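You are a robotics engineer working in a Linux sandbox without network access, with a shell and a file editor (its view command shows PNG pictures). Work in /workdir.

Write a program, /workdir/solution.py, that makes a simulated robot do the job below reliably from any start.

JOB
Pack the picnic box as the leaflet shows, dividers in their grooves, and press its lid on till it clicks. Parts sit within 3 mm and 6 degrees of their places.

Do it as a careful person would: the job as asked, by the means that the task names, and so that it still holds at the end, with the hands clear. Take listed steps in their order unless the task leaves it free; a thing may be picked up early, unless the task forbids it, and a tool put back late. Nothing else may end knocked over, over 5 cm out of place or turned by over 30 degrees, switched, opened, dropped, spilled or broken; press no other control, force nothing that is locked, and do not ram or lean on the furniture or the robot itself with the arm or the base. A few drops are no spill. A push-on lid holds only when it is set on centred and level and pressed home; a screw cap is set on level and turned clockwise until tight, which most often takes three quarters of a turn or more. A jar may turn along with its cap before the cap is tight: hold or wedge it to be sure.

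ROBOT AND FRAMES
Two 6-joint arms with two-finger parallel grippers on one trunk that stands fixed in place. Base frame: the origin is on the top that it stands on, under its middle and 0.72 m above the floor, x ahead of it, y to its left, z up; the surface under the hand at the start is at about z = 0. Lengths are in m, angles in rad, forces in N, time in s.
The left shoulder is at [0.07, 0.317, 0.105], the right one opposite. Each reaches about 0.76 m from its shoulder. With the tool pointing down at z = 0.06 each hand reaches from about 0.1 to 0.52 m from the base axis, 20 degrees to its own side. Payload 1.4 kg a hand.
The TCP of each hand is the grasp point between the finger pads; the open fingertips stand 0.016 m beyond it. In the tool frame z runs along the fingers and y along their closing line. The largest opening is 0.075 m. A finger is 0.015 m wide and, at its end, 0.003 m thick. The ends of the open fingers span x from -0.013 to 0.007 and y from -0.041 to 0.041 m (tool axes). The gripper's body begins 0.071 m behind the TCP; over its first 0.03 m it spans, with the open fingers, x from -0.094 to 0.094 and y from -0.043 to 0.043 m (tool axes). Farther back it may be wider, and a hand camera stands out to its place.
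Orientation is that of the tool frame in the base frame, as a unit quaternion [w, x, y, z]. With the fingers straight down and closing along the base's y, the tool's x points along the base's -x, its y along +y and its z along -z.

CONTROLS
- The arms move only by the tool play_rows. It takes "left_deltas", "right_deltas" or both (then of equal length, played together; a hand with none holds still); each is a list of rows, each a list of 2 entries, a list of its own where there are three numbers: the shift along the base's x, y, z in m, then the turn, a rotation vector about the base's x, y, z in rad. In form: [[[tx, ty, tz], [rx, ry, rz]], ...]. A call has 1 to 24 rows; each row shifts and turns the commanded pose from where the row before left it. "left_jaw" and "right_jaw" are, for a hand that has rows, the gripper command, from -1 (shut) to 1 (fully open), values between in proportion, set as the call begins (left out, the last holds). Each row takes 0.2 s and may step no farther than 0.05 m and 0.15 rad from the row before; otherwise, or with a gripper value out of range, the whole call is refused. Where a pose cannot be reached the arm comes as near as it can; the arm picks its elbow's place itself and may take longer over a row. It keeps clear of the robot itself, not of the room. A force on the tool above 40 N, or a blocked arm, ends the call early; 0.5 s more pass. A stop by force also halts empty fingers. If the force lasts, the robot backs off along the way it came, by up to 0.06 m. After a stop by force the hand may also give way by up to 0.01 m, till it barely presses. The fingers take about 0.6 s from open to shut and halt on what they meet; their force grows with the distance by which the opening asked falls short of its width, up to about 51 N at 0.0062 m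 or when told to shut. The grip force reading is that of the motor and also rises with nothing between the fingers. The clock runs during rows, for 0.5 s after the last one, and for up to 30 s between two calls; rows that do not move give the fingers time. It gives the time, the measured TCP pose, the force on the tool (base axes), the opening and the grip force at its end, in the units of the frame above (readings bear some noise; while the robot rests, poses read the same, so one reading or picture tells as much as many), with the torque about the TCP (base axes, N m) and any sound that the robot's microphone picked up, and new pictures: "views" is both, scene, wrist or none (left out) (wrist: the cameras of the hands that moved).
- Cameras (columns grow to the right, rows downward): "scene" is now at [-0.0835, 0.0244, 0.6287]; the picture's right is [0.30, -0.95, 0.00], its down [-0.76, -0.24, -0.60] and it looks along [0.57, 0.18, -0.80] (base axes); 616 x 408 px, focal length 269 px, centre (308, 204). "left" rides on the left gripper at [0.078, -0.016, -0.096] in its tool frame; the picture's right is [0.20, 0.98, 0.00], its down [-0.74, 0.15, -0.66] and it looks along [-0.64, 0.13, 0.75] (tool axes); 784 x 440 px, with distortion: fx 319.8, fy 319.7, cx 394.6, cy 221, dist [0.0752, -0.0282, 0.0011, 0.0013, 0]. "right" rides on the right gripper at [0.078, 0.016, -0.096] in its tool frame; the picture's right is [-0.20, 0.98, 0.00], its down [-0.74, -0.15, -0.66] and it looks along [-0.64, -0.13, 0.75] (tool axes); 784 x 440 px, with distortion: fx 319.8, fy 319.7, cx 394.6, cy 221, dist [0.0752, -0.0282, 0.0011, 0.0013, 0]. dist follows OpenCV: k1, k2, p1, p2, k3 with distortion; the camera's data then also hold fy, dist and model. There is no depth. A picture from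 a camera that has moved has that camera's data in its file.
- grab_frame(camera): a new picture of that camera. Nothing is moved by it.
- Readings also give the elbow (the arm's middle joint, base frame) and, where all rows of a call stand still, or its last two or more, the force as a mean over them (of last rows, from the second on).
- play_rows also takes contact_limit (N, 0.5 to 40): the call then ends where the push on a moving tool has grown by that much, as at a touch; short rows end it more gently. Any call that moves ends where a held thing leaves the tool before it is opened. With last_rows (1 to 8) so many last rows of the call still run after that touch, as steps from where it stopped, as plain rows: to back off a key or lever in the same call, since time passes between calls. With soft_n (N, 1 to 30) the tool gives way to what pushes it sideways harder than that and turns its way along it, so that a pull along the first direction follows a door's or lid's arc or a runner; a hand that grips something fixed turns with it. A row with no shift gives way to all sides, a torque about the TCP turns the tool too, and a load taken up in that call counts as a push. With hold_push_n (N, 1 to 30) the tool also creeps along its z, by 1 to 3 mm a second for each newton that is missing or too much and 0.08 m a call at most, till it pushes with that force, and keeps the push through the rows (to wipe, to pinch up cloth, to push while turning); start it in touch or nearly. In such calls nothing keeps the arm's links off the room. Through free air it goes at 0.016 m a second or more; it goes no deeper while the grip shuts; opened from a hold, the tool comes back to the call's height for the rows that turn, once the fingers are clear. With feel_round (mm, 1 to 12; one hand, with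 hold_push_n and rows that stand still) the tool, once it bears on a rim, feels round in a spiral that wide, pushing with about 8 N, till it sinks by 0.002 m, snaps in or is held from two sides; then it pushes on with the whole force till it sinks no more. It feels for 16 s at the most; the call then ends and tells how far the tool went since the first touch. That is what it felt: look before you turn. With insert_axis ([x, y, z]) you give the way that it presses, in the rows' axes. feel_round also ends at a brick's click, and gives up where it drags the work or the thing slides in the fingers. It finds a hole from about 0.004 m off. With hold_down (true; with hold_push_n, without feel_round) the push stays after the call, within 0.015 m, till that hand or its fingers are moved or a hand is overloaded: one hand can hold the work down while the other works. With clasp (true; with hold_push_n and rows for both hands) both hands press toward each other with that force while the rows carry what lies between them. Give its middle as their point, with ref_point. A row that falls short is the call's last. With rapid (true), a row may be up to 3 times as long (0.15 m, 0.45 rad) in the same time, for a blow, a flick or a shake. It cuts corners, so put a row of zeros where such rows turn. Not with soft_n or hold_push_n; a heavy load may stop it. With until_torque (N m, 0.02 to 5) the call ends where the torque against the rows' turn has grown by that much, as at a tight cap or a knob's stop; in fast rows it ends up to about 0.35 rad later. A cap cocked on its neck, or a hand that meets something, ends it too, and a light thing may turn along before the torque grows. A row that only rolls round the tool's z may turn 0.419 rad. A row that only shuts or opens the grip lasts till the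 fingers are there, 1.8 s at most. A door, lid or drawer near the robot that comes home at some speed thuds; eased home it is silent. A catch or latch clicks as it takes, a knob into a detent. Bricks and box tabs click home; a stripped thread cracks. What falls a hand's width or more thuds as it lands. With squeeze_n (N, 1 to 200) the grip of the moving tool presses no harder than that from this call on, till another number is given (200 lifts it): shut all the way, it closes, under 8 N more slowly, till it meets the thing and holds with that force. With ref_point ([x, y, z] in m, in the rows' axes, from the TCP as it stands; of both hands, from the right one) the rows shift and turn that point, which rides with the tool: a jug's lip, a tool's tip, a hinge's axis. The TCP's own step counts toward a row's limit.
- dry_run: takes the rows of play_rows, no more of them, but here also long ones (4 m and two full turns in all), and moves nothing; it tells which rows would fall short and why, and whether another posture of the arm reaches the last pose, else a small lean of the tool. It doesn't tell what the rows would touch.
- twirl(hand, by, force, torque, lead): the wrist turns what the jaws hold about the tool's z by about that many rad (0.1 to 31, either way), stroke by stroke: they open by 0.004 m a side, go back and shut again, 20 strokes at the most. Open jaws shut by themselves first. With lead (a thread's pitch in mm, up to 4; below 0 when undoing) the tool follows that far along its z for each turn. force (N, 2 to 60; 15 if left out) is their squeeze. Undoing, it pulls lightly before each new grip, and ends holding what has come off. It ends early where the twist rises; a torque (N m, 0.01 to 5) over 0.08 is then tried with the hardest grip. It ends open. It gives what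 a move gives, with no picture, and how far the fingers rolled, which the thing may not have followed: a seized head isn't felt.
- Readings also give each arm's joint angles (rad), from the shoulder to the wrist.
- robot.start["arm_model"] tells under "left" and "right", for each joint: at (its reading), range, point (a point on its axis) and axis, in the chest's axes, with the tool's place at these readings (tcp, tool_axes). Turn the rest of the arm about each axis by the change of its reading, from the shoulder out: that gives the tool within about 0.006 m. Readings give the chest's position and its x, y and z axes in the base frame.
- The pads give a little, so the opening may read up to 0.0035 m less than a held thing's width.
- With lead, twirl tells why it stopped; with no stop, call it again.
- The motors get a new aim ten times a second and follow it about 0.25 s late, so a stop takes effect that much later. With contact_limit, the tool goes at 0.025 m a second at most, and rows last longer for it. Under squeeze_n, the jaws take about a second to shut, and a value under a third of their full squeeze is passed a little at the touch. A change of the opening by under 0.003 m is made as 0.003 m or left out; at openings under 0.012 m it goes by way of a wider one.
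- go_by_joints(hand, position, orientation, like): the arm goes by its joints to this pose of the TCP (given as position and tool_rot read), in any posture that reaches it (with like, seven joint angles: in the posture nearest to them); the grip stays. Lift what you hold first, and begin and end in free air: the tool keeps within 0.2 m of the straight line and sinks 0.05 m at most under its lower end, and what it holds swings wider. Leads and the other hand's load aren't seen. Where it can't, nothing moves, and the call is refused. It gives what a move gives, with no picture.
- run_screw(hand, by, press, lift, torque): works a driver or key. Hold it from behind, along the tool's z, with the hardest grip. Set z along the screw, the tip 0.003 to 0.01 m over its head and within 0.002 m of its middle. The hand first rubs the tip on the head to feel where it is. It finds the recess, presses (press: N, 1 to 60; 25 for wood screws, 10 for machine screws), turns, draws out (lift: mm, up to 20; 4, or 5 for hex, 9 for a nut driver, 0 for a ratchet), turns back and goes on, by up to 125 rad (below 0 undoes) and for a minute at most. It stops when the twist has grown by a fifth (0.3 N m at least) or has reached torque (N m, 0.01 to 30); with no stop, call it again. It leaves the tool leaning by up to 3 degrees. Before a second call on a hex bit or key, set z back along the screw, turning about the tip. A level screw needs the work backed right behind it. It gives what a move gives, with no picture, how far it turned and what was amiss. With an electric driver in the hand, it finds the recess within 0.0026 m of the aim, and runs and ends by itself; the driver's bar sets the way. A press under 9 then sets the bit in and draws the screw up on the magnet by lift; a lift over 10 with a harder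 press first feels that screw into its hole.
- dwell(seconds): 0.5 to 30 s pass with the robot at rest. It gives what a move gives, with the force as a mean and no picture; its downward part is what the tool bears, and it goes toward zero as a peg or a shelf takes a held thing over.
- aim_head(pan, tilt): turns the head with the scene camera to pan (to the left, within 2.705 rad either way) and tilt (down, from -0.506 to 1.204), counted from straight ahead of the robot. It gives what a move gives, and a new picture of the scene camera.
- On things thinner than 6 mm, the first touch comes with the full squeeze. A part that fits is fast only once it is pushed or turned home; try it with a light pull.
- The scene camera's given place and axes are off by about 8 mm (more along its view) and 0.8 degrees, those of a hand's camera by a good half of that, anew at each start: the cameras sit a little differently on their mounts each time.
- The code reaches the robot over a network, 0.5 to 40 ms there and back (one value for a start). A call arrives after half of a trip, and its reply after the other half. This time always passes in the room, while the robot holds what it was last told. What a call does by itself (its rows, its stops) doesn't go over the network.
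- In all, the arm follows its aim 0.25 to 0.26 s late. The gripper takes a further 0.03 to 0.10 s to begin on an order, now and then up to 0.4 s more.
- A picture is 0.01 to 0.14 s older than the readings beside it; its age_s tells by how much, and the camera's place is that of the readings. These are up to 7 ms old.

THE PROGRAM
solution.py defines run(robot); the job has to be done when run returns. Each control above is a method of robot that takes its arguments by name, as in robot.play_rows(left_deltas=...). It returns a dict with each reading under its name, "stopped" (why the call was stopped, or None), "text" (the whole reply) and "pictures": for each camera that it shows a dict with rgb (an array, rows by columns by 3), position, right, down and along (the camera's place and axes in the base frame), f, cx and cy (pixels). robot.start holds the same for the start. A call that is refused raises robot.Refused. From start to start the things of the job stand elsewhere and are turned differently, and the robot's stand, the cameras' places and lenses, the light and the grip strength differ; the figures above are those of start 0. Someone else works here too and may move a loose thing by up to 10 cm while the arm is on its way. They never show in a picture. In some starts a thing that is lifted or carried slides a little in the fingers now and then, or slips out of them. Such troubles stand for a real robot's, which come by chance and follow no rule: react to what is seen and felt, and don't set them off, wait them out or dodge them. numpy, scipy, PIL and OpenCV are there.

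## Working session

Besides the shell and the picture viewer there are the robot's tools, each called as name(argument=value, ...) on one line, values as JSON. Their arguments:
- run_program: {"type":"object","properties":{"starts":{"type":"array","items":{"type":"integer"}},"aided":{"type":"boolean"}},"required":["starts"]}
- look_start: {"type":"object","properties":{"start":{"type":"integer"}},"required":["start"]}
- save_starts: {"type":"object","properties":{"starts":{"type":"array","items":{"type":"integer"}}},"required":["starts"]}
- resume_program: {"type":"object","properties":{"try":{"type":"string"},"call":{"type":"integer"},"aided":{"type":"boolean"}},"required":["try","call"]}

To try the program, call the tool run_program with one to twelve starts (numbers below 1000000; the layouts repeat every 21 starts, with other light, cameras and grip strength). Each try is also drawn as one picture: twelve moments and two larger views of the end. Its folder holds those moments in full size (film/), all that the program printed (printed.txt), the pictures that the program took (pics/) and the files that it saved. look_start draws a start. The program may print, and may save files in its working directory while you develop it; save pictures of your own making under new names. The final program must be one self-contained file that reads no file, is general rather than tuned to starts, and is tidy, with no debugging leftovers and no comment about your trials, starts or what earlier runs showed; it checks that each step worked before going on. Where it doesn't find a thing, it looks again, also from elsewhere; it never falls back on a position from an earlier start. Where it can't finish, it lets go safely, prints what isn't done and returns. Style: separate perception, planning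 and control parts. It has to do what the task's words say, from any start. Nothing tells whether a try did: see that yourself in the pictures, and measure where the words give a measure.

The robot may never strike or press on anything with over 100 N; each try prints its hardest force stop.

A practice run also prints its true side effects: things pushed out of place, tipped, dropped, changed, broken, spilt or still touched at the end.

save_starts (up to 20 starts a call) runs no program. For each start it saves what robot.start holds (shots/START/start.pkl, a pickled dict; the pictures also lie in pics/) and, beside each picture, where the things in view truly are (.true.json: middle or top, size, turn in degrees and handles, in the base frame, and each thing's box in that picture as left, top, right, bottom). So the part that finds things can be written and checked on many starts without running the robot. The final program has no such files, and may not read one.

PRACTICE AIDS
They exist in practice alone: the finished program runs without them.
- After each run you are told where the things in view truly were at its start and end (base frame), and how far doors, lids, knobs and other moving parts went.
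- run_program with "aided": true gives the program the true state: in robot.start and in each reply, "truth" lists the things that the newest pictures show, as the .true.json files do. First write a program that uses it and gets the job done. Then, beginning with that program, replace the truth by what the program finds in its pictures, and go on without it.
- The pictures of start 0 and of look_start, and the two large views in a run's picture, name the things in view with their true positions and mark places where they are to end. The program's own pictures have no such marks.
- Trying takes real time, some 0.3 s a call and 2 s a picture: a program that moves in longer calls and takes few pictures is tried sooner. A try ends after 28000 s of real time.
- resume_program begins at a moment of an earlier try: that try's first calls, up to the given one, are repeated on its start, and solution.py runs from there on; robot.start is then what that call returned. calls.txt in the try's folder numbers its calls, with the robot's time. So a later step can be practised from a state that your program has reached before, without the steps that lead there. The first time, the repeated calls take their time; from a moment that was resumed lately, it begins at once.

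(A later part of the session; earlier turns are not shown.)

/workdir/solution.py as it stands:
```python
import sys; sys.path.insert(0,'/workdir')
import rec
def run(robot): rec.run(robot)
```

```bash
cd /workdir && for r in 023 025 027 029 030; do d=$(ls -d runs/${r}_* | head -1); echo "##### $d"; sed -n 3,60p $d/solution.py | cut -c1-220; done
```

```text
##### runs/023_start10
class Done(Exception): pass
def run(robot):
    old=M.Arm.close
    def close(arm,width,squeeze):
        if squeeze: return old(arm,width,squeeze)
        h=arm.hand.name;R=arm.robot
        def go(w,n,**k):
            if w is not None: k[h+'_jaw']=2*w/.075-1
            r=R.play_rows(**{h+'_deltas':[[[0,0,0],[0,0,0]]]*n},**k)
            return (r[h+'_grip_width']*1e3,r[h+'_gripper_force'],bool(r['stopped']),r['clock'])
        S=[(1,None,0),(1,.0008,0),(1.5,None,0),(2,None,0),(2,.0008,0),(1,None,width-.005),(2,None,width-.005),(3,None,0)]
        out=[]
        for k in range(7):
            for i,(sq,pre,ask) in enumerate(S):
                if k<4 and i>4: continue
                a=go(width+.008+.0007*k,1,squeeze_n=200)
                if pre: a=go(width+pre,1)
                b=go(ask,1,squeeze_n=sq);c=go(None,3)
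                out.append((k,i,a,b,c));pickle.dump(out,open('exp.pkl','wb'))
        go(width+.016,2,squeeze_n=200)
        raise Done
    M.Arm.close=close
    try: rec.run(robot,only=['roll'],calls=120)
    except Done: pass
##### runs/025_start11
class Done(Exception): pass
def run(robot):
    def close(arm,width,squeeze):
        h=arm.hand.name;R=robot;out=[];sg=[1]
        def go(w,n,move=0,**k):
            if w is not None: k[h+'_jaw']=2*w/.075-1
            sg[0]*=-1
            r=R.play_rows(**{h+'_deltas':[[[0,0,move*sg[0]],[0,0,0]]]*n},**k)
            return (r[h+'_grip_width']*1e3,r[h+'_gripper_force'],bool(r['stopped']),r['clock'])
        def frames(n,dt):
            fs=[]
            for i in range(n):
                p=R.grab_frame(camera=h)['pictures'][h];fs.append((p['rgb'][200:,:,1].copy(),p.get('age_s')));time.sleep(dt)
            return fs
        for w in (.06,.05,.042,.037): out.append(('cal',go(w,2,squeeze_n=200),frames(1,0)))
        for k in range(3):
            for nm,w0,ask,sq,n in (('s1',.058,0,1,26),('pos',.072,.0326,200,12),('s3',.058,0,3,26),('pos2',.0365,.0326,200,10)):
                a=go(w0,1,squeeze_n=200)
                b=go(ask,1,.0004,squeeze_n=sq);fs=frames(n,.03);c=go(None,1)
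                out.append((nm,a,b,c,fs))
            pickle.dump(out,open('exp.pkl','wb'))
        go(width+.016,2,squeeze_n=200)
        raise Done
    M.Arm.close=close
    try: rec.run(robot,only=['roll'],calls=120)
    except Done: pass
##### runs/027_start10
def run(robot):
    out=[];cur=[]
    pick=M.Packer.pick
    def pick2(pk,thing):
        cur[:]=[thing];return pick(pk,thing)
    M.Packer.pick=pick2
    def close(arm,width,squeeze):
        h=arm.hand.name;R=arm.robot;thing=cur[0]
        def go(w,n,**k):
            if w is not None: k[h+'_jaw']=2*w/.075-1
            r=R.play_rows(**{h+'_deltas':[[[0,0,0],[0,0,0]]]*n},**k)
            return (r[h+'_grip_width']*1e3,r[h+'_gripper_force'],bool(r['stopped']),r['clock'])
        n=len({x[1] for x in out});touch=width-.0014
        for k in range(24):
            if n%3==1:
                a=go(width+.004+.0002*k,1,squeeze_n=200);t=touch-(.0008,.0011,.0014)[k%3]
                b=go(t,1);c=go(None,2);m='P3'
            else:
                a=go(width+.009+.00017*k,1,squeeze_n=200);m=('P1','P2','P1','P4')[k%4];t=width-.0044 if m=='P2' else 0
                b=go(t,1,squeeze_n=2 if m=='P4' else 1)
                c=go(b[0]*1e-3+.0002,2,squeeze_n=200)
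            out.append((thing.kind.name,id(thing),k,width*1e3,t*1e3,a,b,c,m));pickle.dump(out,open('exp.pkl','wb'))
        go(width+.012,2,squeeze_n=200)
        thing.packed=True
        raise M.Setback('x')
    M.Arm.close=close
    M.print=lambda *a:None
    M.Planner.next_part=lambda s: next((t for t in s.scene.parts if not t.packed),None)
    up=M.Packer.upcoming
    M.Packer.upcoming=lambda s: next((t for t in s.scene.parts if not t.packed and s.attempts[t]<3),None) if s.scene.box.sure else s.scene.box
    rec.run(robot,only=['roll','cake','omelette'],calls=800,limit=99)
##### runs/029_start10
from main import MM,shift,raised,carry,inverse,Setback,norm
def run(robot):
    old=M.Packer.pick
    def pick(self,thing):
        if thing.kind.squeeze: return old(self,thing)
        arm, move = self.approach(thing)
        height = np.clip(carry(thing.pose, thing.kind.points)[:, 2].max() + 5 * MM - arm.lowest(thing.pose @ move.tool),10*MM,40*MM)
        def hover():
            pose=thing.pose@move.tool;up=np.array([0,0,1.])-pose[:3,1]*pose[2,1]
            return shift(*(up[:2]/up[2]*height))@raised(arm.hand,pose,height)
        arm.steer(hover, 1.2 * MM, watch=[thing], opening=move.opening)
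        arm.work_jaws(opening=move.width-2.8*MM,squeeze_n=200);w0=arm.hand.width
        arm.slide(thing.pose@move.tool)
        M.log(' wedge',thing.kind.name,w0*1e3,arm.hand.width*1e3,arm.hand.grip,M.step_between(arm.hand.pose,thing.pose@move.tool)*1e3)
        self.scene.take(arm.hand, thing, inverse(move.tool), move.width)
        arm.look()
        self.move, self.unseen = move, 0
        arm.rise()
        M.log(' lifted',arm.hand.width*1e3,arm.hand.grip)
    M.Packer.pick=pick
    M.Packer.leeway=lambda s,t: 3
    M.Packer.cover=None
    up=M.Packer.upcoming
    M.Packer.upcoming=lambda s: (lambda t: None if t is s.scene.lid else t)(up(s))
    rec.run(robot,only=['roll','cake','omelette'],calls=260,limit=6)
##### runs/030_start10
def run(robot):
    out=[];cur=[]
    pick=M.Packer.pick
    def pick2(pk,thing):
        cur[:]=[thing];return pick(pk,thing)
    M.Packer.pick=pick2
    def close(arm,width,squeeze):
        h=arm.hand.name;R=arm.robot;thing=cur[0]
        if 'cake' in thing.kind.name: width-=.0006
        def go(w,n,move=False,**k):
            if w is not None: k[h+'_jaw']=2*w/.075-1
            rows=[[[0,0,0],[0,0,0]]]*n
            if move:
                z=[(-1)**i*.0002*(1 if i in(0,n-1) else 2) for i in range(n)]
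                z[-1]=-sum(z[:-1]) or .00005
                rows=[[[0,0,float(v)],[0,0,0]] for v in z]
            r=R.play_rows(**{h+'_deltas':rows},**k)
            return (r[h+'_grip_width']*1e3,r[h+'_gripper_force'],bool(r['stopped']),r['clock'])
        a=go(width+.0099,1,squeeze_n=200)
        plan=[(9.9,5),(9.9,4),(9.9,5),(9.9,6),(6.9,3),(6.9,4),(3.9,2),(9.9,5),(3.9,1),(3.9,3)]*2
        for k,(up,n) in enumerate(plan):
            if k: a=go(width+up*1e-3,1,squeeze_n=200)
            b=go(0,n,True,squeeze_n=1)
            dent=width*1e3-b[0]
            if 1.9<dent<4.6 and b[1]<3.5: c=go(b[0]*1e-3+.0002,2,squeeze_n=200);ok=1
            else: c=go(width+.0005,1,squeeze_n=200) if dent>2.6 else go(width+.0039,1,squeeze_n=200);ok=0
            out.append((thing.kind.name,id(thing),k,width*1e3,up,n,a,b,c,ok));pickle.dump(out,open('exp.pkl','wb'))
        go(width+.012,2,squeeze_n=200)
        thing.packed=True
        raise M.Setback('x')
    M.Arm.close=close
    M.print=lambda *a:None
    M.Planner.next_part=lambda s: next((t for t in s.scene.parts if not t.packed),None)
    M.Packer.upcoming=lambda s: next((t for t in s.scene.parts if not t.packed and s.attempts[t]<3),None) if s.scene.box.sure else s.scene.box
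    rec.run(robot,only=['roll','cake','omelette'],calls=800,limit=99)
```

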